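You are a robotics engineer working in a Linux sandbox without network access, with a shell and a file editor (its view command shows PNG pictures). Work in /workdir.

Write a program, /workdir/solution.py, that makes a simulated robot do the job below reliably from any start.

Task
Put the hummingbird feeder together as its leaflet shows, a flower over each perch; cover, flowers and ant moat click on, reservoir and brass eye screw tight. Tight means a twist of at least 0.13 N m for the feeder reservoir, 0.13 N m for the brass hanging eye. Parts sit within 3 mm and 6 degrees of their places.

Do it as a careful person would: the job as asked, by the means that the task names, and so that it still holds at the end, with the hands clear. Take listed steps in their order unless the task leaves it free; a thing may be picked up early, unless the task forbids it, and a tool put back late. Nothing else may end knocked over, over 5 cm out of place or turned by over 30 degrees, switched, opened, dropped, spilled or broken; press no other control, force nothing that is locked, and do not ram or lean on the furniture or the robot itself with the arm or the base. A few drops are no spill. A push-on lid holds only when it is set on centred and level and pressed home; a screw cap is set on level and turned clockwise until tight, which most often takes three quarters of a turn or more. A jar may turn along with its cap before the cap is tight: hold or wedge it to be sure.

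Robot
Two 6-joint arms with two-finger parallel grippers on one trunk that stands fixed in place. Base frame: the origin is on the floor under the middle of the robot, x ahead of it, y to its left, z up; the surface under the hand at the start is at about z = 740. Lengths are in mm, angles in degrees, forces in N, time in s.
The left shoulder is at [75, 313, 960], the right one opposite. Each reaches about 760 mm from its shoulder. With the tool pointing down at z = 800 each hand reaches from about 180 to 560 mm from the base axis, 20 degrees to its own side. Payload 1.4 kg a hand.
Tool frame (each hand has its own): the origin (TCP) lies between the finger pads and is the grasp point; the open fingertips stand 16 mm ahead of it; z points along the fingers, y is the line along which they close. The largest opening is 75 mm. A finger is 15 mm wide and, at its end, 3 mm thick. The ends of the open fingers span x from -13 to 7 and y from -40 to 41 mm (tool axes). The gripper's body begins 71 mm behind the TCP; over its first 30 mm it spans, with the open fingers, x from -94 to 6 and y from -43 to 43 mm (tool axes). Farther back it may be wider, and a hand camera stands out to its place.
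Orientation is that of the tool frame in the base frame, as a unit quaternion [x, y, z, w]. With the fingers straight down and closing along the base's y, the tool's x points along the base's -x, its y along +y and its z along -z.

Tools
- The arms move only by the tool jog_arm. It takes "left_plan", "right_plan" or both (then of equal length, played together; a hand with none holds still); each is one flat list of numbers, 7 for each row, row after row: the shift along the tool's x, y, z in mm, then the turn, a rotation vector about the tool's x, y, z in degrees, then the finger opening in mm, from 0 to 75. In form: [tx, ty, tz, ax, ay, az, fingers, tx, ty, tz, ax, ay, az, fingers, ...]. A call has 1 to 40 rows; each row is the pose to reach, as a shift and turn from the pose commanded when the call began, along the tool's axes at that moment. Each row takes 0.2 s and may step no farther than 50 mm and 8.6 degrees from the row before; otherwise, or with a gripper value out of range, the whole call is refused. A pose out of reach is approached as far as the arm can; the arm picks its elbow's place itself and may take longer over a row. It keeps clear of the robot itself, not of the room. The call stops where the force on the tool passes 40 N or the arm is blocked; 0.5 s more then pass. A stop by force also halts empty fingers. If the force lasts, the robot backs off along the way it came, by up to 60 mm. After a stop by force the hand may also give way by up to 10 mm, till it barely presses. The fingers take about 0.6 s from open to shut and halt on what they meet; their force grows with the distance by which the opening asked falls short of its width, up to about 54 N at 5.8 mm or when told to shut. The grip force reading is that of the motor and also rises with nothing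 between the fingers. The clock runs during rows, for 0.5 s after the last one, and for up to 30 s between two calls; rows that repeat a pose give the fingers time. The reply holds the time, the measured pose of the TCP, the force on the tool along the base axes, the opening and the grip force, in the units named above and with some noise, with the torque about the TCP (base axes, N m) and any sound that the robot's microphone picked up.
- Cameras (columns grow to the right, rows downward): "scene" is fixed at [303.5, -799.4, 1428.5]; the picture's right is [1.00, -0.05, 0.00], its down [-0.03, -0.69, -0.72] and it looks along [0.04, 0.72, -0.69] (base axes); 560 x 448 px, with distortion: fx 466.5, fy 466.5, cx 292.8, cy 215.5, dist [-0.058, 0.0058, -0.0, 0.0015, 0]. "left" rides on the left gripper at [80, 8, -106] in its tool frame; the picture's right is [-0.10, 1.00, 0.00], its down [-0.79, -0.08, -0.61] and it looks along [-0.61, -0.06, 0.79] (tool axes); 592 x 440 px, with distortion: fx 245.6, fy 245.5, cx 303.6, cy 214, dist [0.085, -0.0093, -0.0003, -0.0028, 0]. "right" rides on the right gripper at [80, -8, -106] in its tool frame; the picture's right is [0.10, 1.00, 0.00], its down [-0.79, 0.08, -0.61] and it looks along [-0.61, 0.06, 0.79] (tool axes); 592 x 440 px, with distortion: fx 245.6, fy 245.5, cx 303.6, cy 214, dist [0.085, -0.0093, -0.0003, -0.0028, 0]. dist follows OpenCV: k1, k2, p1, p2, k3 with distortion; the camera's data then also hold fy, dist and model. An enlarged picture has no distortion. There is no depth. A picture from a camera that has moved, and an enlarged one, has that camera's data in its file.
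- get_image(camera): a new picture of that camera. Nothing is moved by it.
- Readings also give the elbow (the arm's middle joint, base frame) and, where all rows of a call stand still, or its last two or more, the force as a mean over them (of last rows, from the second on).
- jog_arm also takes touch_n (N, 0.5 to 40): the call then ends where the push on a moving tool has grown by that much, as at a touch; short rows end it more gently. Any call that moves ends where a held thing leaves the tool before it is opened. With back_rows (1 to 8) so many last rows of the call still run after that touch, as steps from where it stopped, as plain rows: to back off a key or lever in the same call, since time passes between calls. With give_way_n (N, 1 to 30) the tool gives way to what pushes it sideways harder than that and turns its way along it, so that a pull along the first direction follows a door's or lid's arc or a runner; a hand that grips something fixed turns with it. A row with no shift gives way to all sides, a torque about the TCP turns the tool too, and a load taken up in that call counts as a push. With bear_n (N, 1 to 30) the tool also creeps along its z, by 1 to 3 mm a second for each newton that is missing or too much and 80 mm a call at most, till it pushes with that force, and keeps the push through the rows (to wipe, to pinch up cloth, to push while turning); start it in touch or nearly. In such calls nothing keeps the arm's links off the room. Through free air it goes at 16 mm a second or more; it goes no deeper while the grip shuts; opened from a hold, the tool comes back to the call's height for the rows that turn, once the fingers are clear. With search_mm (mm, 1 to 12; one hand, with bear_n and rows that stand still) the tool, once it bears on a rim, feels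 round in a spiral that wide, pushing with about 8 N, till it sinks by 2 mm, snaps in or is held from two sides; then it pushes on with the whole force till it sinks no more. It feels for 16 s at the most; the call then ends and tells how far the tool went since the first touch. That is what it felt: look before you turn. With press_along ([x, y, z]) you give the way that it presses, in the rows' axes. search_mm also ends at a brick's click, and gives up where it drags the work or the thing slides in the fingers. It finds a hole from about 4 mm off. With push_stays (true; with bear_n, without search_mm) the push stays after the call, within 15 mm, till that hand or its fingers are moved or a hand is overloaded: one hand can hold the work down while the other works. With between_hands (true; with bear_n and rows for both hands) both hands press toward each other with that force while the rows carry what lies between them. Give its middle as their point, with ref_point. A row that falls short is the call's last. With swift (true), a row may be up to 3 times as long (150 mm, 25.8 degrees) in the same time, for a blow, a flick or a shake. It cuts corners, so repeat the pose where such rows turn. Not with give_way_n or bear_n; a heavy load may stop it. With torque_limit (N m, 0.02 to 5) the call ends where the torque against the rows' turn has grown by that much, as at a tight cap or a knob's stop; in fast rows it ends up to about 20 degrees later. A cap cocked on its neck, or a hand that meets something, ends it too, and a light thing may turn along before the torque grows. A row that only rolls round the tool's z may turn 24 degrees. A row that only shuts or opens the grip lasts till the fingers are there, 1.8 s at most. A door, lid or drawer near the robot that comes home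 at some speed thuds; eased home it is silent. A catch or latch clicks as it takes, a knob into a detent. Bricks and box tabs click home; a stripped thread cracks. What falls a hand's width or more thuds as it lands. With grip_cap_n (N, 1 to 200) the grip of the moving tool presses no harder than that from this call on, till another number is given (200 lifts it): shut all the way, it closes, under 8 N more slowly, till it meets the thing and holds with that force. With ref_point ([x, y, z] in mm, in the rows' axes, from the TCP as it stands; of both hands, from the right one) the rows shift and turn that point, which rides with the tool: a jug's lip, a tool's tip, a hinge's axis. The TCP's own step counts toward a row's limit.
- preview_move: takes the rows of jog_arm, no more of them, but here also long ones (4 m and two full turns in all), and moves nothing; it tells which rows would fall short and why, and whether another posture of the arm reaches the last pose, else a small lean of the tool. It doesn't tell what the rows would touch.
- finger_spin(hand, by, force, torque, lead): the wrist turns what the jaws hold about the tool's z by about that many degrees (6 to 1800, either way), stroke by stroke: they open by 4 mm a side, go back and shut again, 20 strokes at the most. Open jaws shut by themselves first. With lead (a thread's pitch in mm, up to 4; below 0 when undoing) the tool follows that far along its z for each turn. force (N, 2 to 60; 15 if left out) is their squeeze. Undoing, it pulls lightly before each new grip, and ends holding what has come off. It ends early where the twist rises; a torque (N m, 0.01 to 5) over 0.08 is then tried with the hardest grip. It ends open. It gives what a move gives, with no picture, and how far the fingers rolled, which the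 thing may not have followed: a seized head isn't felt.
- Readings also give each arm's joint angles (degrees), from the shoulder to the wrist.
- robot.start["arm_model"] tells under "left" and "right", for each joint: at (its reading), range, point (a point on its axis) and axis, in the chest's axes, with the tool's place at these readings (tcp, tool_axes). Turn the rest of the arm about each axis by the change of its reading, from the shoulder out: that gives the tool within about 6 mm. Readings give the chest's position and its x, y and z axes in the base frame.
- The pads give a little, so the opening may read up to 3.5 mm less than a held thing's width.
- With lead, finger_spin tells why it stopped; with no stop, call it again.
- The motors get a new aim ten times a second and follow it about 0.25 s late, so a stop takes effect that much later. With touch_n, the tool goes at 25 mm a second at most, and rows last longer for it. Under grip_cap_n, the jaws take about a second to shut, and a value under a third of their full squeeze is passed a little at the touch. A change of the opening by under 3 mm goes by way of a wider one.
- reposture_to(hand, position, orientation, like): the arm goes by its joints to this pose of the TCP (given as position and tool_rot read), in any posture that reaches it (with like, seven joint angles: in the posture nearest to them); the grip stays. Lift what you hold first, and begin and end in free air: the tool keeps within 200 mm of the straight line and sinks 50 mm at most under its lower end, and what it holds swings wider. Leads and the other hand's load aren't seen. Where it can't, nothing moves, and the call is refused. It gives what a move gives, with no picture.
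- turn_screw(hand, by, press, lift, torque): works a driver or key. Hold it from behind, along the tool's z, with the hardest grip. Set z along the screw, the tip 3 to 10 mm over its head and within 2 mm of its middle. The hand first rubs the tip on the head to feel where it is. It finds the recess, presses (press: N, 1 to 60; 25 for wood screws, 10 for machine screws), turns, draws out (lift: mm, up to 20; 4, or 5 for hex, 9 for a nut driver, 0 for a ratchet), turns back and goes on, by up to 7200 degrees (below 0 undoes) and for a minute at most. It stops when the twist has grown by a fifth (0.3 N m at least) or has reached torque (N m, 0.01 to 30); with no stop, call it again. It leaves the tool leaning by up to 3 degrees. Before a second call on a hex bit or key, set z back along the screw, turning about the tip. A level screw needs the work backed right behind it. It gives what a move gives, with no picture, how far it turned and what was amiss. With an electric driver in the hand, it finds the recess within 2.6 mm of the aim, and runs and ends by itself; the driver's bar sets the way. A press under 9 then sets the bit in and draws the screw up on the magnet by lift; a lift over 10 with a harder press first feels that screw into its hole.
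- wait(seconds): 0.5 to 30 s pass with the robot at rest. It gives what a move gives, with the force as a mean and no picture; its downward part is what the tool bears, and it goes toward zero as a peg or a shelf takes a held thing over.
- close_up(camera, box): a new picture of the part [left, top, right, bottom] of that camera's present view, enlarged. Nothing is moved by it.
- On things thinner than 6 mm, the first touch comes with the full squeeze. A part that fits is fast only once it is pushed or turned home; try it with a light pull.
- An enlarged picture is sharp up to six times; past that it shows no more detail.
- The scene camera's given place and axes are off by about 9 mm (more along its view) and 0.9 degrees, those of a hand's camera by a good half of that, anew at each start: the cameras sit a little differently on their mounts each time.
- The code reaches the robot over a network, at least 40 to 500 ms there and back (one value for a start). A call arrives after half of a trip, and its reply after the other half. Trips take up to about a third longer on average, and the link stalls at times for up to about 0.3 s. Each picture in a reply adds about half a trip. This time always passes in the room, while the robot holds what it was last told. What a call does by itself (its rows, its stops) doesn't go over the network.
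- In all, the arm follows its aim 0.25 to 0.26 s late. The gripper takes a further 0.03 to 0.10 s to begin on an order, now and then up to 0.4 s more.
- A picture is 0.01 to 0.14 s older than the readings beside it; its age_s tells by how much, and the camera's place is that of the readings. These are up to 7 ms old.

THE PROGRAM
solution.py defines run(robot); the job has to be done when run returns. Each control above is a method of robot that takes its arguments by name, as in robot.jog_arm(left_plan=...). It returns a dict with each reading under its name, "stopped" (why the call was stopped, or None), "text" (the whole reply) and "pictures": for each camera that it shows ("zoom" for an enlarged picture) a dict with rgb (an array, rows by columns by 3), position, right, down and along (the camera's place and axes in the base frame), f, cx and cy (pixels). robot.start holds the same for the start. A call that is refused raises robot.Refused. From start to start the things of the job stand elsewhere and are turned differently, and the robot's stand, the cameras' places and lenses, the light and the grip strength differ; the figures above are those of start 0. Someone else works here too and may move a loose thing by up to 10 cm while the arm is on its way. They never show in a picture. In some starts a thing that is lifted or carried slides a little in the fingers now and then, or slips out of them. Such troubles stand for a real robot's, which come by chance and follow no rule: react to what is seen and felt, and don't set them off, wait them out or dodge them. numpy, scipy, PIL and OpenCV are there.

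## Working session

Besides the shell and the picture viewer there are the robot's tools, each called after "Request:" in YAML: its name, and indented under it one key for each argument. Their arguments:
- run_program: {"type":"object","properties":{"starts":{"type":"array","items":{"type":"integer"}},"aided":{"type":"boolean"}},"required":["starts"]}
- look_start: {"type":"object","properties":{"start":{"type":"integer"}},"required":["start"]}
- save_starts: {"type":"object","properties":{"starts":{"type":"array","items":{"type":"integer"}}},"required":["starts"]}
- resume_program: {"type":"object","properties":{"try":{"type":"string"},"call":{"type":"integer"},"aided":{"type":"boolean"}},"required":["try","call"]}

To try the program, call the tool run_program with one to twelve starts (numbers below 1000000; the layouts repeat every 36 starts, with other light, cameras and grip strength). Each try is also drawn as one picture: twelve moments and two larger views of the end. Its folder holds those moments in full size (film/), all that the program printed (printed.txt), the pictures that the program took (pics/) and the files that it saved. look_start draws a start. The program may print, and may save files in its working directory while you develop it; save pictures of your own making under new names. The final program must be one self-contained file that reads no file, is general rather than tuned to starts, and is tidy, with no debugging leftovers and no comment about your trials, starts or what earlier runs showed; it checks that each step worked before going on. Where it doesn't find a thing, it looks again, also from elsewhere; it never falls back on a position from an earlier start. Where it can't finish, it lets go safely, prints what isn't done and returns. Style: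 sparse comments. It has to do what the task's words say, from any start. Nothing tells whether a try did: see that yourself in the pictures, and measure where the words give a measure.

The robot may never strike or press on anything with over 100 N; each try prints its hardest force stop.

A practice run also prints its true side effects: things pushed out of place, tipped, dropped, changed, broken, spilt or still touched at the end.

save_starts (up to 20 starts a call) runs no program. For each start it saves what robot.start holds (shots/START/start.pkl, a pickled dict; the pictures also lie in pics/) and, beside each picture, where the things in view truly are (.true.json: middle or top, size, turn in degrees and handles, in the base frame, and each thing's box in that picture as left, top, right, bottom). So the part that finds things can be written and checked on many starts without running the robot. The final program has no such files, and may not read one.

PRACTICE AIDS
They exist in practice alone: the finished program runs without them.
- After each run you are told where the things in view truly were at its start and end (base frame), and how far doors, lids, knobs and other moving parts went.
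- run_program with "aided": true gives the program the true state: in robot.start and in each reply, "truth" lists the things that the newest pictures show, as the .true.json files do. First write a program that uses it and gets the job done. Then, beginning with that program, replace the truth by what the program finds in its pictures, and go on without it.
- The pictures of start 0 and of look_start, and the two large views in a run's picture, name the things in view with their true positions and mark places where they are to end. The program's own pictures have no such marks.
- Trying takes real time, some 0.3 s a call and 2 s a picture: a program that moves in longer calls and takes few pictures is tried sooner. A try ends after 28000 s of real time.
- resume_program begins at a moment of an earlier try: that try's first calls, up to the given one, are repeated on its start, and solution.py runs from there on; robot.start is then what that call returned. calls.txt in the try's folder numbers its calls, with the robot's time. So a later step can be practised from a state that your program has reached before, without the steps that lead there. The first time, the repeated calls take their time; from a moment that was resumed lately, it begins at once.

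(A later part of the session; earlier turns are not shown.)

```bash
cd /workdir; cat src/f_arm.py src/g_world.py
```

```text
# ---------------------------------------------------------------- the arms

# Per joint, in degrees: how far it trails its command, its least step, its play and its sag per N m.
FRICTION = np.array([0.35, 1.35, 0.95, 1.1, 1.0, 0.8])
LEAST_STEP = np.array([0.1, 0.2, 0.2, 0.06, 0.06, 0.15])
PLAY = np.array([0.16, 0.065, 0.01, 0.03, 0.13, 0.08])
SAG = np.array([0, 0.025, 0, 0.55, 0.5, 0])
STIFFNESS = np.radians([80, 80, 80, 10, 10, 10])
# Spread of what differs from start to start: joint offsets, camera mount, shoulder mount.
ERROR_SPREAD = np.array([0.5, 0.6, 0.6, 2.4, 1.0, 2.4, 0.5, 0.5, 0.7, 0.2, 0.2, 0.2, 10, 6, 3, 0.45, 0.4, 0.1])


class Trouble(Exception):
    """A step did not work out."""


def read_pose(reply, hand):
    return pose(Rotation.from_quat(reply[hand + "_tool_rot"]).as_matrix(), reply[hand + "_position"])


def between(A, B, share):
    return nudged(A, gap(A, B) * share)


class Arm:
    """One arm. q is what its motors read, aim what they were told, T where its tool truly is."""

    def __init__(self, call, hand, start):
        self.call, self.hand = call, hand
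        self.side = MIRROR[hand][1]
        self.shoulder = SHOULDER * MIRROR[hand][:3]
        self.errors, self.play = np.zeros(18), np.zeros(6)
        self.q = self.aim = np.array(start[hand + "_joint angles"])[JOINTS]
        self.lens = View(start["pictures"][hand])
        self.given_mount = self.mount = inv(read_pose(start, hand)) @ self.lens.T
        self.balance = np.ones(3)
        self.opening, self.load, self.lost = 75.0, None, True
        self.read(start)

    def read(self, reply):
        q = np.array(reply[self.hand + "_joint angles"])[JOINTS]
        T, axes, places = forward(self.hand, q)
        weight = 1 / np.array([0.12, 0.12, 0.12, 0.05, 0.05, 0.05])
        slope = leverage(axes, places, T[:3, 3]) * weight[:, None]
        miss = gap(T, read_pose(reply, self.hand)) * weight
        self.moved_to(q + np.linalg.solve(slope.T @ slope + np.eye(6) / 0.04 ** 2, slope.T @ miss))
        self.width = reply[self.hand + "_width"]
        self.force = np.array(reply[self.hand + "_wrist_force"])
        self.torque = np.array(reply[self.hand + "_ft_torque"])

    def moved_to(self, q):
        self.play = np.clip(self.play + q - self.q, -PLAY, PLAY)
        self.q = q

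    @property
    def stand(self):
        return nudged(pose(p=self.shoulder), self.errors[12:]) @ pose(p=-self.shoulder)

    @property
    def bent(self):
        return self.q + SAG * gravity(self.hand, self.q) - self.play

    @property
    def T(self):
        return self.stand @ forward(self.hand, self.bent + self.errors[:6])[0]

    @property
    def eye(self):
        return nudged(self.mount, self.errors[6:12])

    def camera(self, bent):
        return self.stand @ forward(self.hand, bent + self.errors[:6])[0] @ self.eye

    def angles(self, T):
        """Motor angles for true poses, and their distance from the limits."""
        q, spare = inverse(self.hand, inv(self.stand) @ T)
        q = q - self.errors[:6] - SAG * gravity(self.hand, q)
        return q, np.minimum(spare + 2, np.minimum(q - LIMITS[:, 0], LIMITS[:, 1] - q).min(-1))

    def jump(self, q):
        """Goes by the joints through free air; this also makes the aim known again."""
        aim = q + FRICTION * np.clip((q - self.q) / 2, -1, 1)
        T = forward(self.hand, aim)[0]
        self.call("reposture_to", hand=self.hand, position=T[:3, 3].tolist(), like=np.insert(aim, 2, 0).tolist(),
                  orientation=Rotation.from_matrix(T[:3, :3]).as_quat().tolist())
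        self.aim, self.lost = aim, False
        if np.abs(self.q - q).max() > 12:
            raise Trouble("the %s arm did not get there" % self.hand)

    def steer(self, aims, opening=None, **options):
        """Sends the motors through these aims, one row each or more."""
        self.opening = self.opening if opening is None else float(np.clip(opening, 0, 75))
        rows = [self.aim]
        for aim in aims:
            step = gap(*forward(self.hand, np.array([rows[-1], aim]))[0])
            rows += list(np.linspace(rows[-1], aim, int(max(norm(step[:3]) / 44, norm(step[3:]) / 8.2)) + 2)[1:])
        rows = rows[1:]
        while rows:
            batch, rows = rows[:20], rows[20:]
            steps = inv(forward(self.hand, self.aim)[0]) @ forward(self.hand, np.array(batch))[0]
            plan = [float(x) for D in steps for x in (*D[:3, 3], *rotvec(D[:3, :3]), self.opening)]
            reply = self.call("jog_arm", **{self.hand + "_plan": plan}, **options)
            self.aim = batch[-1]
            DEV.note("steer", hand=self.hand, n=DEV.n, aim=self.aim, q=self.q, rows=len(batch))  # dev
            if reply["stopped"] or "bear_n" in options:
                self.aim, self.lost = self.q.copy(), True
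                break
        return reply

    def follow(self, poses, opening=None, rest=0, force=0.0, tip=(0, 0, 0), **options):
        """Follows true poses, leading each joint by its friction, and by what it takes to bear down with a force."""
        path, spare = self.angles(np.array(poses))
        if spare.min() < 1.5:
            raise Trouble("out of the %s arm's reach" % self.hand)
        lead, aims = self.aim - self.q - self.bearing(self.q, force, tip), []
        for step, q in zip(np.diff(np.vstack([self.q - self.play, path]), axis=0), path):
            lead = np.clip(lead + 12 * step, -FRICTION - PLAY, FRICTION + PLAY)
            aims.append(q + lead + self.bearing(q, force, tip))
        return self.steer(aims + aims[-1:] * rest, opening, **options)

    def bearing(self, q, force, tip):
        """How far the joints must be led for a point of the tool to bear down with a force."""
        T, axes, places = forward(self.hand, q + self.errors[:6])
        return -force * np.cross(axes, apply(T, tip) - places)[:, 2] / 1000 / STIFFNESS

    def glide(self, T, pace=25.0, **options):
        """Goes straight to a true pose, pace mm a row."""
        now = self.T
        way = gap(now, T)
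        n = int(max(norm(way[:3]) / pace, norm(way[3:]) / min(pace, 7.0))) + 1
        return self.follow([between(now, T, (k + 1) / n) for k in range(n)], **options)

    def slopes(self, point):
        _, axes, places = forward(self.hand, self.bent + self.errors[:6])
        return leverage(axes, places, apply(inv(self.stand), point))

    def settle(self, T, near=1.0, tip=(0, 0, 0), tries=5, rise=0.5):
        """Works a point of the tool to within near of its goal; small errors are left to the wrist.

        With no weight on rise, it is only put on the arc along which the shoulder alone takes it there.
        """
        weight, before = np.array([1, 1, rise, 0.6, 0.6, 0.6]), self.q + 1
        for attempt in range(tries + 1):
            now = self.T @ pose(p=tip)
            miss, slope = gap(now, T @ pose(p=tip)), self.slopes(now[:3, 3])
            if not rise:
                arc = slope[:, 1] / slope[2, 1]
                miss, slope = miss - arc * miss[2], slope - np.outer(arc, slope[2])
            DEV.settle(self, attempt, miss)  # dev
            miss, slope = miss * weight, slope * weight[:, None]
            if (norm(miss[:3]) < near and norm(miss[3:]) < near + 0.7) or attempt == tries:
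                return norm(miss[:3])
            choices = []
            for free in itertools.product((0, 1), *[(0, 1)[:1 + (rise > 0)]] * 2, (0, 1), (0, 1), (0, 1)):
                step = np.linalg.solve((slope * free).T @ (slope * free) + 0.02 * np.eye(6), (slope * free).T @ miss)
                doubt = norm(slope * LEAST_STEP * free) ** 2
                choices.append((norm(miss - slope @ step) ** 2 + doubt, np.round(step, 6)))
            step = min(choices, key=lambda choice: choice[0])[1]
            sense, lag = np.sign(step), self.aim - self.q
            step = step + sense * PLAY - self.play * np.abs(sense)
            stuck = np.abs(self.q - before) < 0.3
            lead = sense * np.clip(lag * sense, FRICTION + 0.7 * LEAST_STEP, np.where(stuck, 2.5, 1.25) * FRICTION)
            before = self.q
            aim = self.q + np.where(sense == 0, 0.5 * lag, lead + step)
            self.steer([aim, aim])

    def dip(self, by, point):
        """Lowers a point of the tool, or lifts it, by the shoulder alone."""
        step, lag = -by / self.slopes(point)[2, 1], self.aim - self.q
        aim = self.q + 0.4 * np.clip(lag, -FRICTION, FRICTION)
        aim[1] = self.q[1] + np.sign(step) * np.clip(np.sign(step) * lag[1], FRICTION[1] + 0.2, 2.4)
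        return self.steer([aim + np.eye(6)[1] * step * share for share in (0, 0.33, 0.67, 1)])

    def push(self, force, tip, rows=4):
        """Bears straight down on what a point of the tool touches."""
        lead = self.bearing(self.q, force, tip)
        lead += FRICTION * np.clip(self.bearing(self.q, 4, tip) / FRICTION, -1, 1) * (force > 0)
        return self.steer(list(np.linspace(self.aim, self.q + lead, rows + 1)[1:]) + [self.q + lead])

    def grip(self, opening, **options):
        return self.steer([self.aim], opening, **options)

    def picture(self, box=None):
        """A picture of the hand's camera, or of a box in it, with the hand noted as hiding things."""
        if box is None:
            view = View(self.call("get_image", camera=self.hand)["pictures"][self.hand], self.balance)
        else:
            view = View(self.call("close_up", camera=self.hand, box=box)["pictures"]["zoom"], self.balance)
        self.moved_to(inverse(self.hand, view.T @ inv(self.given_mount))[0])
        view.T = self.T @ self.eye
        view.hide(fingers(max(self.width, 0)), self.T, 0.8)
        view.hide(PALM, self.T, 2.0)
        view.arm, view.bent = self, self.bent
        DEV.view(view)  # dev
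        return view

    def close_up(self, points, spare=6.0):
        """An enlarged picture that takes in these points and spare mm around them."""
        self.lens.T = self.T @ self.eye
        pixels = self.lens.project(points)
        spare = spare * self.lens.f / norm(np.mean(points, 0) - self.lens.T[:3, 3])
        low = np.clip(pixels.min(0) - spare, 0, self.lens.size)
        high = np.clip(pixels.max(0) + spare, 0, self.lens.size)
        size = np.minimum(max((high - low).max(), 130), self.lens.size)
        low = np.clip((low + high - size) / 2, 0, self.lens.size - size)
        return self.picture([int(x) for x in (*low, *(low + size))])


# ---------------------------------------------------------------- what is where

class Thing:
    """A part or an obstacle. Once fitted, it has a parent and a place on it."""

    def __init__(self, kind, T):
        self.kind, self.pose = kind, T
        self.parent = self.hand = self.stay = None

    @property
    def T(self):
        carrier = self.hand or self.parent
        return self.pose if carrier is None else carrier.T @ self.pose

    @property
    def shape(self):
        return getattr(self, "whole", None) or SHAPES[self.kind]

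    @property
    def middle(self):
        return apply(self.T, self.shape.middle)

    def put(self, T, parent=None, hand=None):
        carrier = hand or parent
        self.parent, self.hand = parent, hand
        self.pose = T if carrier is None else inv(carrier.T) @ T

    def distance(self, points):
        local = apply(inv(self.T), points)
        return np.min([solid.distance(local) for solid in SOLIDS[self.kind]], 0)


class Stay:
    """A part standing level at one place, with the sightings of it there."""

    def __init__(self, T):
        self.T, self.sightings = T, []

    def add(self, view, found):
        info = np.linalg.inv(np.linalg.inv(found.info + 1e-6 * np.eye(6)) + np.diag([0.4] * 3 + [0.2] * 3) ** 2)
        self.sightings.append((view.arm, view.bent, inv(view.T) @ found.T, info))


def calibrate(arms, stays, rounds=3):
    """Finds the arms' errors that make all sightings agree with each other and with the table."""
    size = 18 * len(arms)
    for _ in range(rounds):
        H = np.diag(np.tile(ERROR_SPREAD, len(arms)) ** -2.0)
        g = -H @ np.concatenate([arm.errors for arm in arms])
        eliminated = []
        for stay in stays:
            own = np.diag([1e-6, 1e-6, 6, 100, 100, 1e-4])
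            pull = own @ np.r_[0, 0, TABLE - stay.T[2, 3], gap(stay.T, levelled(stay.T))[3:]]
            cross = np.zeros((6, size))
            for arm, bent, seen, info in stay.sightings:
                tool, axes, places = forward(arm.hand, bent + arm.errors[:6])
                stand = arm.stand
                camera = stand @ tool @ arm.eye
                miss, at, R = gap(stay.T, camera @ seen), stay.T[:3, 3], tool[:3, :3]
                slope, k = np.zeros((6, size)), 18 * arms.index(arm)
                slope[:, k:k + 18] = np.hstack([leverage(axes, apply(stand, places), at), np.vstack([R, 0 * R]),
                                                leverage(R.T, camera[:3, 3], at), np.eye(6)[:, :3],
                                                leverage(np.eye(3), arm.shoulder, at)])
                W = info / np.sqrt(1 + miss @ info @ miss / 12)
                H += slope.T @ W @ slope
                g -= slope.T @ W @ miss
                own, pull, cross = own + W, pull + W @ miss, cross + W @ slope
            free, tied = np.linalg.solve(own, pull), np.linalg.solve(own, cross)
            H -= cross.T @ tied
            g += cross.T @ free
            eliminated.append((free, tied))
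        step = np.linalg.solve(H, g)
        for k, arm in enumerate(arms):
            arm.errors = arm.errors + step[18 * k:18 * k + 18]
        for stay, (free, tied) in zip(stays, eliminated):
            stay.T = nudged(stay.T, free + tied @ step)


def colour_balance(view):
    """Gains that give the table its usual colour."""
    grid = np.array(list(itertools.product(range(330, 620, 10), range(-450, 450, 10), [TABLE])), float)
    pixels = view.project(grid[apply(inv(view.T), grid)[:, 2] > 20])
    rgb = view.sample(pixels[view.inside(pixels)][None])[0]
    rgb = rgb[rgb[:, 1] >= np.percentile(rgb[:, 1], 60)]
    return TABLE_COLOUR / np.median(rgb / rgb[:, 1:2], 0)


def find_mount(arm):
    """Finds where the camera sits by the outline of the fingers at three openings."""
    views, shapes = [], []
    for opening in (40, 0, 75):
        arm.grip(opening)
        view = arm.picture([150, 130, 450, 355])
        view.T, view.screens = arm.given_mount, []
        views.append(view)
        shapes.append(fingers(max(arm.width, 0), 4))
    best = max((fit(views, shapes, pose(p=(x, y, 0)), 8, (8, 8, 8, 0.3, 0.3, 0.3), 9)
                for x in (-5, 5) for y in (-5, 5)), key=lambda found: found.score)
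    DEV.say("mount", arm.hand, gap(np.eye(4), best.T), round(best.score, 2))  # dev
    arm.mount = inv(best.T) @ arm.given_mount
    return best.score


# How each part may lie: its tilt, and for a part in a hole of the drying board the height of its origin.
RESTS = {
    "base": [np.eye(3)],
    "cover": [np.eye(3)],
    "perch": [rot_y(23), rot_y(-8) @ rot_x(180), rot_y(-90), 14.0]
             + [rot_x(side * tilt) @ rot_z(-side * 13) for side in (-1, 1) for tilt in (77, 90)],
    "flower": [np.eye(3), rot_x(180), rot_y(58), rot_y(58) @ rot_z(30), 6.5],
    "gasket": [np.eye(3)],
    "reservoir": [np.eye(3), rot_y(90)],
    "moat": [np.eye(3), rot_y(62), rot_y(80), rot_y(162)],
    "eye": [np.eye(3), rot_x(104), rot_x(-104)],
}


@functools.lru_cache(None)
def resting_poses(kind):
    """Poses in which a part may lie, with its middle over the origin."""
    shape, poses = SHAPES[kind], []
    for rest in RESTS[kind]:
        R, z = (np.eye(3), rest) if np.isscalar(rest) else (rest, -(shape.shell @ rest[2]).min())
        period = SYMMETRY[kind] if abs(R[2, 2]) > 0.999 else 360
        for yaw in np.arange(0, max(period, 1), 15 if kind in ("perch", "base", "cover") else 20):
            turned = rot_z(yaw) @ R
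            poses.append(pose(turned, np.r_[-(turned @ shape.middle)[:2], TABLE + z]))
    return np.array(poses)


@functools.lru_cache(None)
def surface_points(kind, n=5000):
    """Points spread evenly over a part's surface."""
    A, B, C = SHAPES[kind].V[SHAPES[kind].F].transpose(1, 0, 2)
    area = np.cumsum(norm(np.cross(B - A, C - A), axis=1))
    k = np.searchsorted(area, (np.arange(n) + 0.5) / n * area[-1])
    u, v = np.sqrt(np.arange(n) * 0.754878 % 1)[:, None], (np.arange(n) * 0.569840 % 1)[:, None]
    return (A[k] * (1 - u) + B[k] * u * (1 - v) + C[k] * u * v).astype(np.float32)


def match_blob(view, blob, kind, cells=40):
    """Resting poses of a part, by how well their silhouettes cover a blob, as (overlap, pose)."""
    shape, poses, camera = SHAPES[kind], resting_poses(kind), view.T[:3, 3]
    pixels = np.argwhere(blob)[:, ::-1]
    ray = unit(view.rays(pixels[::len(pixels) // 200 + 1]).mean(0))
    middles = poses[:, :3, :3] @ shape.middle + poses[:, :3, 3]
    if ray[2] > -0.15:
        return []
    far = (np.median(middles[:, 2]) - camera[2]) / ray[2]
    R, cell = swing(UP, ray), 2.5 * shape.radius / cells
    grid = (np.stack(np.mgrid[:cells, :cells], -1) - (cells - 1) / 2) * cell
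    at = view.project(camera + far * ray + grid.reshape(-1, 2) @ R.T[:2]).astype(np.float32).reshape(cells, cells, 2)
    seen = cv2.remap(blob.astype(np.float32), at[..., 0], at[..., 1], cv2.INTER_LINEAR) > 0.5
    beyond = max(len(pixels) * (far * (ray @ view.T[:3, 2]) ** 1.5 / view.f / cell) ** 2 - 1.2 * seen.sum(), 0)
    points, matches = surface_points(kind) - np.float32(shape.middle), []
    for T, middle in zip(poses, middles):
        P = points @ np.float32(T[:3, :3].T @ R)
        flat, shift = P[:, :2] * (0.975 * far / cell / (far + P[:, 2:])), np.zeros(2)
        for _ in range(2):
            drawn = np.zeros((cells, cells), bool)
            drawn[tuple(np.clip(flat + np.float32(shift + cells / 2), 0, cells - 1).astype(int).T)] = True
            shift = shift - grid[drawn].mean(0) / cell
        through = far * ray + R[:, :2] @ shift * cell
        at_level = camera + through * (middle[2] - camera[2]) / through[2]
        matches.append(((drawn & seen).sum() / ((drawn | seen).sum() + beyond), shifted(T, at_level - middle)))
    return sorted(matches, key=lambda match: -match[0])


def blobs(view, colour, least=12):
    """Masks of the patches of one colour."""
    mask = (likeness(view.rgb, colour) > 0.5).astype(np.uint8)
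    count, labels, stats, _ = cv2.connectedComponentsWithStats(mask)
    return [labels == k for k in range(1, count) if stats[k, cv2.CC_STAT_AREA] >= least]
```

```bash
cd /workdir; cat src/h_plan.py src/i_job.py
```

```text
# ---------------------------------------------------------------- planning

def hand_balls(width):
    """Balls (x, y, z, radius) that fill the hand, in the tool's frame."""
    balls = []
    for z in (15.5, 12, 6, 0, -7, -14, -23, -32, -42, -52):
        back = np.interp(-z, (-16, -13, 14, 38, 62), (-6.4, -9.5, -32, -58, -100))
        thick = np.interp(-z, (-16, 14, 38, 62), (1.7, 6.5, 17, 27))
        spare = np.interp(-z, (-6, 14, 52), (0.3, 1.5, 4))
        xs = np.linspace(back, 4.5 if z > 14 else 7, int((7 - back) / (6 + spare * 2)) + 2)
        balls += [(x, side * (width / 2 + y), z, spare) for x in xs for y in (2 * spare, thick) for side in (-1, 1)]
    reach = max(32, width / 2 + 16)
    balls += [(x, y, -78, 19) for x in range(-5, -95, -21) for y in np.linspace(-reach, reach, 5)]
    balls += [(-44, 0, z, 38) for z in range(-115, -200, -27)] + [(-105, 0, -180, 52)]
    balls += [(x, 0, -122, 10) for x in range(0, 70, 16)] + [(89, 0, -119, 25)]
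    return np.array(balls)


def clearance(points, radii, things):
    """How far the balls keep from the table and from things."""
    least = (points[..., 2] - radii).min() - TABLE
    for thing in things:
        if thing.kind in ("leaflet", "robot") or norm(points - thing.T[:3, 3], axis=-1).min() < 200:
            least = min(least, (thing.distance(points) - radii).min())
    return least


def body(arm, q, width, grasp=None):
    """Balls in the base frame for hand, forearm and load, at motor angles q[n, 6]."""
    T, _, places = forward(arm.hand, q + arm.errors[:6])
    T, places = arm.stand @ T, apply(arm.stand, places)
    balls = hand_balls(width)
    if grasp is not None:
        kind, in_hand = grasp
        shell = SHAPES[kind].shell
        balls = np.vstack([balls, np.pad(apply(in_hand, shell[::len(shell) // 60 + 1]), ((0, 0), (0, 1)))])
    shares = np.array([0, 0.35, 0.7, 1])[:, None]
    forearm = places[:, 2:3] * shares + places[:, 3:4] * (1 - shares)
    points = np.concatenate([balls[:, :3] @ T[:, :3, :3].transpose(0, 2, 1) + T[:, None, :3, 3], forearm], 1)
    return points, np.r_[balls[:, 3], [52] * 4]


class Grasp:
    """The tool's pose in a part's frame, and the part's width there."""

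    def __init__(self, frame, lean, pad, width, cost):
        self.T = frame @ pose(DOWN @ rot_y(lean)) @ pose(p=(-pad[0], 0, -pad[1]))
        self.lean, self.width, self.cost = lean, width, cost


def grasps(kind):
    """All ways to hold a kind of part: where the pads touch it, how deep, and how the tool leans to it."""
    around, ends = range(0, 360, 15), (0, 180)
    holds = {
        "base": [(pose(rot_z(a)) @ pose(rot_z(b), (0, 57.4, 21)), 3.2, (6,)) for a in around for b in ends]
                + [(T @ pose(rot_z(b), (71, 0, 10)), 21, (10, 13)) for T in QUARTERS for b in ends],
        "cover": [(pose(rot_z(a), (0, 0, 25)), 42, (7, 11)) for a in around],
        "perch": [(pose(rot_z(a), (x, 0, 7)), 14, (9, 11.5, 14)) for a in ends for x in (0, 3)],
        "flower": [(pose(rot_z(a), (0, 0, 20)), 27, (8, 11)) for a in around],
        "gasket": [(pose(rot_z(a), (0, 0, 4)), 29, (14, 15)) for a in around],
        "reservoir": [(pose(rot_z(a), (0, 0, 95)), 56, (0,)) for a in around],
        "moat": [(pose(rot_z(a), (0, 0, 32)), 53, (2, 8)) for a in around],
        "eye": [(pose(rot_z(a), (0, 0, 26)), 4.7, (5, 9)) for a in ends],
    }[kind]
    leans = range(-80, 81, 10) if kind in ("perch", "flower", "reservoir", "eye") else range(-50, 31, 10)
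    return [Grasp(frame, lean, (np.interp(lean, (-30, 0, 30), (1.5, -1, -3)), depth), width, 0.7 * k)
            for frame, width, depths in holds for lean in leans for k, depth in enumerate(depths)]


def strain(arm, T):
    """What it costs an arm to work at poses T; infinite where it can't."""
    q, spare = arm.angles(T)
    lean = np.degrees(np.arccos(np.clip(-T[..., 2, 2], -1, 1)))
    across = np.clip(-arm.side * T[..., 1, 3] - 60, 0, None)
    return np.where((spare > 4) & (lean < 75), (lean / 22) ** 2 + 3 * np.exp((4 - spare) / 7) + across / 40, np.inf)


def lifted(T, by):
    T = T.copy()
    T[..., 2, 3] += by
    return T


def backed(T, by):
    return T @ pose(p=(0, 0, -by))


def room(arm, poses, width, things):
    return clearance(*body(arm, arm.angles(np.array(poses))[0], width), things)


def choose(arms, thing, goals, things, options=None, goal_weight=1.5):
    """The arm, grasp, opening and goal with which a part is best taken to one of the goals, or None."""
    options = options or grasps(thing.kind)
    G, goals = np.array([grasp.T for grasp in options]), np.array(goals)
    others = [other for other in things if other is not thing]
    ranked = []
    for arm in arms:
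        at = thing.T @ G
        cost = np.max([strain(arm, T) for T in (at, backed(at, 55), lifted(at, 45))], 0) + [g.cost for g in options]
        ok = np.flatnonzero(np.isfinite(cost))
        there = goals[None] @ G[ok, None]
        total = cost[ok, None] + goal_weight * np.maximum(strain(arm, there), strain(arm, lifted(there, 60)))
        ranked += [(total[i, j], arm, ok[i], j) for i, j in zip(*np.nonzero(np.isfinite(total)))]
    ranked.sort(key=lambda entry: entry[0])
    takes, best, checks = {}, (np.inf, None), 0
    for cost, arm, i, j in ranked:
        if cost >= best[0] or checks > 500:
            break
        grasp = options[i]
        if (arm, i) not in takes:
            takes[arm, i] = take_room(arm, thing, grasp, others)
            checks += 1
        spare, opening = takes[arm, i]
        if spare < 0.8 or cost + tightness(spare) >= best[0]:
            continue
        there = goals[j] @ grasp.T
        if thing.kind == "gasket":
            there = lifted(there, 15.5)
        left = room(arm, [there, lifted(there, 14), backed(there, 25)], grasp.width + 6, others)
        checks += 1
        total = cost + tightness(spare) + tightness(left)
        if left > (-1 if thing.kind == 'gasket' else 0.8) and total < best[0]:
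            best = total, (arm, grasp, opening, goals[j])
    DEV.say("choose", thing.kind, len(ranked), checks, "%.1f" % best[0], best[1] and (best[1][0].hand, best[1][1].lean, best[1][2]))  # dev
    return best[1]


def tightness(spare):
    return 3 * np.exp(-spare / 2)


def take_room(arm, thing, grasp, others):
    """The room that the hand has to take a part, and the opening for it."""
    at = thing.T @ grasp.T
    way = [at, backed(at, 15), backed(at, 35), backed(at, 55)]
    best = (-np.inf, 0)
    for extra in (22, 14, 9):
        opening = min(grasp.width + extra, 75)
        spare = min(room(arm, way, opening, others + [thing]), extra / 3)
        best = max(best, (spare, opening))
        if spare > 2:
            break
    return best


def route(arm, goal, things):
    """Joint angles to pass on the way to a goal so that nothing is touched, or None."""
    def tucked(q):
        return np.array([q[0], 5, 85, np.clip(q[1:4].sum() - 90, 40, 82), 90, q[5]])

    load = arm.load and (arm.load.kind, arm.load.pose)
    things = [thing for thing in things if thing is not arm.load]

    def least(q):
        return clearance(*body(arm, q, arm.opening, load), things)

    need = min(22, least(np.array([arm.q, goal])) - 3)
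    for stops in ([], [tucked(arm.q)], [tucked(goal)], [tucked(arm.q), tucked(goal)]):
        legs = zip([arm.q] + stops, stops + [goal])
        if all(least(np.linspace(a, b, int(np.abs(b - a)[:4].max() / 2.5 + np.abs(b - a).max() / 10) + 2)) > need
               for a, b in legs):
            break
    return stops + [goal]


# ---------------------------------------------------------------- the job

class Cell:
    """The robot and what it knows of the things on the table."""

    def __init__(self, robot):
        self.robot = robot
        self.arms = [Arm(self.call, hand, robot.start) for hand in HANDS]
        self.things, self.stays = [Thing("robot", pose(p=(0, 0, TABLE)))], []

    @property
    def base(self):
        return next(thing for thing in self.things if thing.kind == "base")

    def call(self, name, **arguments):
        try:
            reply = getattr(self.robot, name)(**arguments)
        except self.robot.Refused as refusal:
            raise Trouble("%s was refused: %s" % (name, refusal))
        DEV.log(name, arguments, reply)  # dev
        if "left_position" in reply:
            for arm in self.arms:
                arm.read(reply)
        return reply

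    def travel(self, arm, T):
        goal, spare = arm.angles(T)
        if spare < 1.5:
            raise Trouble("out of the %s arm's reach" % arm.hand)
        for q in route(arm, goal, self.things):
            arm.jump(q)

    def park(self, arm):
        self.travel(arm, pose(DOWN, (280, 480 * arm.side, 990)))

    def screen(self, view, *shown):
        """Notes all other parts nearby as hiding things in a view."""
        for thing in self.things:
            merged = thing.kind == "cover" and thing.parent in shown or thing.kind == "base" and thing is shown[0].parent
            if thing not in shown and not merged and thing.kind in SHAPES and norm(thing.middle - shown[0].middle) < 170:
                view.hide(thing.shape, thing.T, 1.5)
        return view

    def sight(self, arm, thing, reach=4.0):
        """Looks closely at a part that is about where it is believed to be, and corrects its place."""
        view = self.screen(arm.close_up(apply(thing.T, thing.shape.shell), 8 + reach), thing)
        found = fit([view], thing.shape, thing.T, reach, (8, 8, 3, 1.5, 1.5, 8))
        DEV.fit(view, thing.shape, thing.T, found, thing.kind)  # dev
        if found.score > 0.55:
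            self.note(view, thing, found)
        return found.score > 0.55

    def note(self, view, thing, found):
        """Takes a fit as a part's place and, if it stands level, learns the arm's errors from it."""
        level = thing.kind in ("base", "cover", "moat", "gasket") and found.T[2, 2] > 0.98
        if level and found.score > 0.75 and found.shown > 0.5:
            if thing.stay is None:
                thing.stay = Stay(found.T)
                self.stays.append(thing.stay)
            thing.stay.add(view, found)
            calibrate(self.arms, self.stays)
            found.T = view.arm.camera(view.bent) @ inv(view.T) @ found.T
        rest = levelled(found.T) if level else found.T
        low = apply(rest, thing.shape.shell)[:, 2].min() - TABLE
        if abs(low) < 4:
            found.T = found.blend(raised(rest, -low), (99, 99, 0.6, *[0.25 if level else 5] * 2, 99))
        thing.put(found.T)

    def identify(self, arm, thing, spare=25):
        """Finds anew how a loose part lies, near where it is believed to be."""
        view = self.screen(arm.close_up(apply(thing.T, thing.shape.shell), spare), thing)
        patches = blobs(view, thing.shape.colour, 150)
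        matches = sorted((m for blob in patches for m in match_blob(view, blob, thing.kind)[:4]),
                         key=lambda m: norm(m[1][:2, 3] - thing.T[:2, 3]) / 300 - m[0])[:4]
        fits = [fit([view], thing.shape, T, 4, (8, 8, 5, 4, 4, 8)) for overlap, T in matches]
        found = max(fits, key=lambda found: found.score, default=Fit(thing.T))
        DEV.say("identify", np.array([m[0] for m in matches]), np.array([f.score for f in fits]))  # dev
        DEV.fit(view, thing.shape, thing.T, found, thing.kind)  # dev
        self.note(view, thing, found)

    def check_hold(self, arm, reach=3.0):
        """Finds how the load sits in the fingers."""
        thing = arm.load
        view = arm.close_up(apply(thing.T, thing.shape.shell), 10)
        view.T = arm.eye
        found = fit([view], thing.shape, thing.pose, reach, (2, 1, 1.5, 2, 4, 2))
        DEV.fit(view, thing.shape, thing.pose, found, "held " + thing.kind)  # dev
        if found.score > 0.45:
            thing.pose = found.T
        return found

    def take(self, arm, thing, grasp, opening):
        arm.opening = opening
        self.travel(arm, backed(thing.T @ grasp.T, 55))
        arm.steer([arm.aim] * 3, opening)
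        self.sight(arm, thing)
        at = thing.T @ grasp.T
        arm.glide(backed(at, 12), rest=1)
        arm.settle(backed(at, 12), 2.0, tries=2)
        arm.glide(at, 8)
        arm.settle(at, 1.2, tries=3, rise=1.0)
        DEV.say("at grasp", gap(arm.T, at))  # dev
        arm.grip(0)
        DEV.say("gripped", arm.width)  # dev
        thing.put(thing.T, hand=arm)
        thing.pose[1, 3] -= apply(thing.pose, grasp.T[:3, 3])[1]
        thing.stay, arm.load = None, thing
        arm.glide(raised(arm.T, 45), 15, rest=1)
        return self.check_hold(arm)

    def release(self, arm, opening):
        thing = arm.load
        thing.put(thing.T)
        arm.load = None
        arm.grip(opening)

    def enter(self, arm, parent, seat, deep=4.0):
        """Starts the load into its hole. After a miss it lifts a little and lands on the likeliest spot left."""
        part, entry, base = arm.load, ENTRY[arm.load.kind], self.base

        def hand_at(height, aside=(0, 0)):
            return shifted(parent.T @ seat, (*aside, height)) @ inv(part.pose)

        def offset():
            return apply(arm.T, tip) - apply(parent.T @ seat, foot)

        foot = np.array([0, 0, part.shape.shell[:, 2].min()])
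        tip = apply(part.pose, foot)
        self.travel(arm, hand_at(entry + 32))
        arm.steer([arm.aim] * 2)
        self.sight(arm, base)
        arm.glide(hand_at(entry + 5), 10, rest=1)
        arm.settle(hand_at(entry + 4.5), 1.5, tip, tries=3)
        spots = np.array(list(itertools.product(np.arange(-5, 5.1, 0.25), repeat=2)))
        misses = []
        for attempt in range(14):
            self.sight(arm, base, 3)
            chance = np.exp(-norm(spots, axis=1) ** 2 / 1.2) + 0.03 * np.exp(-norm(spots, axis=1) ** 2 / 12)
            for miss in misses:
                chance *= 1 - 0.9 * np.exp(-(norm(spots - miss, axis=1) / 1.0) ** 4)
            chance = cv2.GaussianBlur(chance.reshape(41, 41), (0, 0), 2.5)
            aside = spots[np.argmax(chance)]
            arm.settle(hand_at(entry, aside), 0.35, tip, tries=4, rise=0)
            hover = offset()
            arm.dip(hover[2] - entry + 1.5, apply(arm.T, tip))
            landed = offset()
            reply = arm.glide(raised(arm.T, min(entry - deep - 2 - landed[2], -2)), 2, rest=1)
            base.stay = None
            DEV.say("peck", aside, "hover", hover, "landed", landed, "then", offset(), arm.force, DEV.text(reply))  # dev
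            if offset()[2] < entry - deep + 0.5:
                return
            early = offset()[2] + 0.4 - entry
            misses.append(landed[:2])
            if attempt == 0 and abs(early) < 3.5:
                ray = apply(arm.T, tip) - (arm.T @ arm.eye)[:3, 3]
                error = early * np.r_[0.8 * ray[:2] / -ray[2], -1]
                part.put(shifted(part.T, error), hand=arm)
                tip, misses = apply(part.pose, foot), [landed[:2] + error[:2]]
            rim = max(offset()[2], entry)
            for _ in range(3):
                if offset()[2] < rim + 1.5:
                    arm.dip(offset()[2] - rim - 3, apply(arm.T, tip))
        raise Trouble("the %s did not find its hole" % part.kind)
```

```bash
cd /workdir; cat exp/dev.py exp/steps.py exp/devmod.py exp/tr.py exp/tt.py; ls runs | tail -30
```

```text
import os; os.environ['OPENBLAS_NUM_THREADS']='1'
import sys,pickle,time,glob,json
sys.path.insert(0,'/workdir/exp'); sys.path.insert(0,'/workdir')
PIXEL_ORIGIN=-0.5; EDGE_BIAS=0.25
class _Dev:
    n=0; t=0; f=None; truth={}
    def log(s,name,k,r):
        s.n+=1; s.t=r.get('time',s.t)
        if s.f is None: s.f=open('log.pkl','wb')
        q=dict(r); q['pictures']={c:{a:b for a,b in p.items() if a!='rgb'} for c,p in r.get('pictures',{}).items()}
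        pickle.dump((name,k,q),s.f); s.f.flush()
    def note(s,tag,**k):
        if s.f: pickle.dump(('note',tag,k),s.f); s.f.flush()
    def settle(s,arm,i,miss): s.note('settle',i=i,miss=miss,q=arm.q,aim=arm.aim,hand=arm.hand)
    def text(s,r): return ' | '.join(l for l in r['text'].split('\n') if not l.startswith(('left_','right_','chest','time','right joints','left joints')))
    quiet=False
    def fit(s,view,shape,T0,found,tag,quiet=False):
        if not (quiet or s.quiet): s.say('fit',tag,'score %.2f shown %.2f'%(found.score,found.shown),gap(T0,found.T))
        os.makedirs('dbg',exist_ok=True); cv2.imwrite('dbg/%03d_%s.jpg'%(view.call,tag.replace(' ','_')),draw(view,shape,found.T,txt='%d %s %.2f'%(view.call,tag,found.score)))
    def view(s,v): v.call=s.n; s.note('view',call=s.n,T=v.T,bent=v.bent,hand=v.arm.hand,tool=v.arm.T,width=v.arm.width)
    def save(s,cell,name='state'):
        r=cell.robot; cell.robot=None; cs=[a.call for a in cell.arms]
        for a in cell.arms: a.call=None
        pickle.dump((s.n,cell),open('%s_%d.pkl'%(name,s.n),'wb')); cell.robot=r
        for a,c in zip(cell.arms,cs): a.call=c
    def load(s,robot,f):
        s.n,cell=pickle.load(open('/workdir/runs/'+f,'rb')); cell.robot=robot
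        for a in cell.arms: a.call=cell.call
        if not kinds(cell,'robot'): cell.things.append(Thing("robot", pose(p=(0, 0, TABLE))))
        return cell
    def say(s,*a): print('[%d %.0fs]'%(s.n,s.t),*a)
DEV=_Dev()
for _f in sorted(glob.glob('/workdir/src/*.py')): exec(compile(open(_f).read(),_f,'exec'))
cv2.setNumThreads(1); np.set_printoptions(precision=2,suppress=True,linewidth=170)
def draw(view,shape,T,im=None,txt='',gain=1.25):
    if im is None: im=np.clip(view.rgb[:,:,::-1]*gain,0,255).astype(np.uint8).copy()
    o=Outline(view,shape,T,5)
    for u,ou in zip(view.project(apply(T,o.points)),o.outer): cv2.circle(im,(int(u[0]*8+.5),int(u[1]*8+.5)),11,(255,0,0) if ou else (255,255,0),-1,cv2.LINE_AA,3)
    if txt: cv2.putText(im,txt,(4,28),0,0.9,(255,255,255),2)
    return im
NAMES={'feeder base':'base','feeder cover':'cover','perch':'perch','feeder flower':'flower','rubber gasket':'gasket','ant moat':'moat','brass hanging eye':'eye','feeder reservoir':'reservoir','drying board':'board','bottle stand':'stand','feeder leaflet':'leaflet'}
def thing_of(t):
    k=NAMES[t['name']]; c=np.array(t['centre']); R=rot_z(t['yaw'])
    if k=='leaflet': R=rot_z(t['yaw']+90); return Thing(k,pose(R,np.r_[c[:2]-96*R[:2,0],TABLE]))
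    if k not in SHAPES: return Thing(k,pose(R,np.r_[c[:2],TABLE]))
    if k=='perch': R=R@rot_y(23)
    if k=='flower': R=R@rot_z(30)
    return Thing(k,pose(R,c-R@SHAPES[k].middle))
def load_log(d):
    L=[]
    with open(d+'/log.pkl','rb') as f:
        while True:
            try: L.append(pickle.load(f))
            except Exception: return L
def guarded(f):
    def run(robot):
        try: f(robot)
        except Exception as e:
            import traceback; DEV.say('CRASH',repr(e),' < '.join('%s:%d'%(x.name,x.lineno) for x in traceback.extract_tb(e.__traceback__)[::-1][:7]))
        DEV.say('cpu',time.process_time())
    return run
def truth(c,arm,*kinds):
    r=c.call('get_image',camera=arm.hand)
    DEV.say('truth',[(NAMES[t['name']],t['centre'],t['yaw'],t.get('tilt')) for t in r['truth'] if NAMES[t['name']] in kinds])
def kinds(c,k): return [t for t in c.things if t.kind==k]
def load_views(d,n0=0):
    """call number -> (View as given, log record) for a run; n0 = calls repeated before it"""
    from PIL import Image
    files=sorted([f for f in glob.glob('/workdir/runs/'+d+'/pics/*.png') if not os.path.basename(f).startswith('000')],key=lambda f:int(os.path.basename(f).split('_')[0]))
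    out={}; n=n0; i=0
    for name,k,r in load_log('/workdir/runs/'+d):
        if name=='note': continue
        n+=1
        for cam,p in r.get('pictures',{}).items():
            out[n]=(files[i],p,r); i+=1
    return out
def view_of(rec,balance=1.0):
    from PIL import Image
    return View(dict(rec[1],rgb=np.array(Image.open(rec[0]).convert('RGB'))),balance)

def look(c,arm,part):
    d=unit((part.T[:3,3]-arm.shoulder)*(1,1,0))
    Ts=[pose(rot_z(heading(d))@rot_y(-l)@rot_z(y)@DOWN,part.middle)@pose(p=(-30,0,-100)) for l in (15,0,30) for y in (0,45,-45,90,-90)]
    T=min(Ts,key=lambda T: strain(arm,T)+100*(room(arm,[T],75,c.things)<10))
    c.travel(arm,T); arm.steer([arm.aim]*3,75); c.sight(arm,part,9)
def get(c,part,parent,seats,arms):
    look(c,arms[0],part)
    goals=[parent.T@S@pose(rot_z(a)) for S in seats for a in range(0,360,SYMMETRY[part.kind] or 30)]
    arm,grasp,opening,goal=choose(arms,part,goals,c.things)
    seat=inv(parent.T)@goal
    c.take(arm,part,grasp,opening); DEV.say('hold',gap(inv(grasp.T),part.pose))
    return arm,grasp,seat
def do(c,part,parent,seats,arms):
    arm,grasp,seat=get(c,part,parent,seats,arms)
    c.enter(arm,parent,seat); goal=parent.T@seat
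    r=arm.glide(raised(arm.T,goal[2,3]-part.T[2,3]-1),3,rest=1); DEV.say('down',gap(goal,part.T),arm.force,DEV.text(r))
    for F in (5,12,0):
        r=arm.push(F,part.pose[:3,3]); DEV.say(F,gap(goal,part.T),arm.force,DEV.text(r))
    c.release(arm,grasp.width+10); arm.glide(raised(arm.T,50),15,rest=2)
    part.put(goal,parent=parent); truth(c,arm,'base',part.kind); DEV.save(c)
    return seat
exec(open('/workdir/exp/dev.py').read())
import sys; sys.path.insert(0,'/workdir/exp')
from devmod import *
L=load_log('runs/'+sys.argv[1]); hand=sys.argv[2]; n=int(sys.argv[3]); lo,hi=int(sys.argv[4]),int(sys.argv[5])
for name,k,r in L:
    if name=='note': continue
    n+=1
    if lo<=n<=hi and hand+'_position' in r:
        T=read_pose(r,hand); plan=k.get(hand+'_plan')
        print(n,name,'%.1f'%r['time'],T[:3,3],rotvec(T[:3,:3]@DOWN.T),'w',r[hand+'_width'],'F',r[hand+'_wrist_force'],'M',r[hand+'_ft_torque'],len(plan)//7 if plan else '',np.array(plan[-7:]).round(1).tolist() if plan else '',{a:b for a,b in k.items() if 'plan' not in a and a not in('press_along','position','like','orientation','hand')},DEV.text(r))
import sys; sys.path.insert(0,'/workdir/exp')
from devmod import *
L=load_log('runs/'+sys.argv[1]); n=int(sys.argv[2]); ks=sys.argv[3:]; last=None
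for name,k,r in L:
    if name=='note': continue
    n+=1
    if r.get('pictures') and 'truth' in r:
        s=[(NAMES[t['name']],[int(x) for x in t['centre']],int(t['yaw']),t['tilt']) for t in r['truth'] if NAMES[t['name']] in ks]
        if s!=last: print(n,*s)
        last=s
007_start2
008_start16
008_start18
008_start2
009_start16
009_start18
010_start16
011_start36
011_start37
011_start39
011_start40
011_start41
011_start42
011_start43
011_start46
011_start48
011_start53
011_start54
011_start55
012_start16
013_start16
014_start16
015_start16
016_start16
017_start16
018_start16
019_start16
020_start16
021_start16
022_start16
```

View /workdir/start0/pics/000_scene.png

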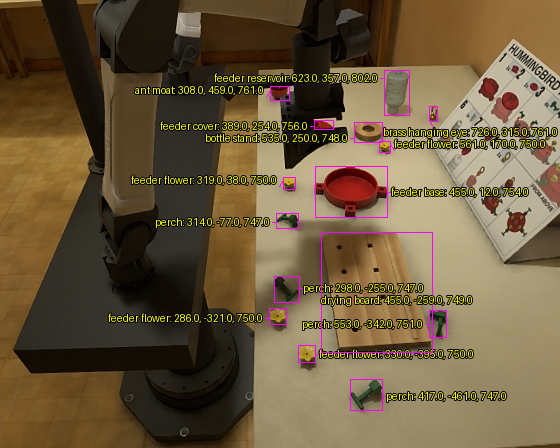

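```bash
cd /workdir; cat runs/022_start16/printed.txt | cut -c1-260; ls runs/022_start16 runs/022_start16/film; tail -30 runs/022_start16/calls.txt | cut -c1-150
```

```text
[313 344s] back 170 54.5
[315 346s] [-2.01 -0.08  0.97] [ 2.5 -2.5  5.3] 0.07 -1.27  [([359.0, 79.0, 754.0], 97.0), ([359.0, 78.0, 848.0], 137.0)]
[317 348s] [-2.03  0.45  0.19] [-1.  -0.4  6.4] 0.05 -1.25  [([359.0, 79.0, 754.0], 97.0), ([359.0, 79.0, 848.0], 107.0)]
[319 350s] [-2.51  0.01 -0.31] [-2.4  1.2 10.4] 0.06 -1.48  [([359.0, 79.0, 754.0], 97.0), ([360.0, 79.0, 847.0], 77.0)]
[321 352s] [-3.39  0.27 -0.55] [-4.5  1.3  9.6] 0.05 -1.36  [([359.0, 79.0, 754.0], 97.0), ([361.0, 79.0, 847.0], 47.0)]
[323 354s] [-3.33  0.47 -0.54] [-3.   1.3 13.6] 0.07 -1.3  [([359.0, 79.0, 754.0], 97.0), ([361.0, 79.0, 847.0], 17.0)]
[329 365s] back 150 54.5
[331 367s] [-1.67  2.48 -3.69] [ 3.  -1.4  8.3] 0.04 -1.41  [([359.0, 80.0, 754.0], 97.0), ([358.0, 81.0, 847.0], -12.0)]
[333 369s] [-2.27  1.54 -3.94] [-3.   1.3 10.4] 0.07 -1.16  [([359.0, 80.0, 754.0], 97.0), ([359.0, 81.0, 846.0], -43.0)]
[335 371s] [-4.06  0.89 -4.33] [-3.6  0.9  9.2] 0.01 -1.11  [([359.0, 80.0, 754.0], 97.0), ([359.0, 81.0, 846.0], -73.0)]
[337 373s] [-5.3   1.04 -4.38] [-4.5  1.4  9.7] 0.05 -1.45  [([359.0, 80.0, 754.0], 97.0), ([359.0, 81.0, 846.0], -102.0)]
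[339 375s] [-5.7   1.97 -4.31] [-4.4  2.3 11.8] 0.05 -1.4  [([359.0, 80.0, 754.0], 97.0), ([360.0, 81.0, 846.0], -132.0)]
[344 385s] back 140 54.9
[346 387s] [-7.16  3.53 -5.54] [-2.2  1.6  8.2] 0.05 -1.04  [([353.0, 84.0, 754.0], 96.0), ([354.0, 84.0, 846.0], -163.0)]
[348 389s] [-10.19   3.35  -5.99] [-2.8  3.1 11.3] 0.05 -1.09 heard: snap [([354.0, 84.0, 754.0], 96.0), ([354.0, 84.0, 845.0], 167.0)]
[350 391s] [-12.49   4.88  -6.2 ] [-3.6  2.2 11.9] 0.03 -1.3  [([354.0, 84.0, 754.0], 96.0), ([354.0, 84.0, 845.0], 138.0)]
[352 393s] [-13.31   6.95  -6.46] [-2.4  2.  11.2] 0.03 -1.36  [([354.0, 84.0, 754.0], 96.0), ([354.0, 84.0, 845.0], 108.0)]
[352 393s] cpu 2.567503202
runs/022_start16:
calls.txt
film
film.png
log.pkl
pics
printed.txt
solution.py
state_323.pkl
state_339.pkl
state_352.pkl

runs/022_start16/film:
00_305s.png
01_305s.png
02_323s.png
03_323s.png
04_340s.png
05_340s.png
06_361s.png
07_361s.png
08_382s.png
09_382s.png
10_393s.png
11_393s.png
323 354.5 s get_image
324 355.7 s jog_arm
325 356.7 s jog_arm
326 361.4 s jog_arm
327 362.2 s jog_arm
328 363.2 s jog_arm
329 364.6 s jog_arm
330 366.6 s jog_arm
331 366.7 s get_image
332 368.8 s jog_arm
333 368.8 s get_image
334 370.9 s jog_arm
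335 371.0 s get_image
336 373.2 s jog_arm
337 373.3 s get_image
338 375.3 s jog_arm
339 375.4 s get_image
340 376.6 s jog_arm
341 377.6 s jog_arm
342 382.4 s jog_arm
343 383.3 s jog_arm
344 384.8 s jog_arm
345 386.8 s jog_arm
346 386.9 s get_image
347 388.9 s jog_arm
348 389.0 s get_image
349 391.1 s jog_arm
350 391.1 s get_image
351 393.2 s jog_arm
352 393.2 s get_image
```

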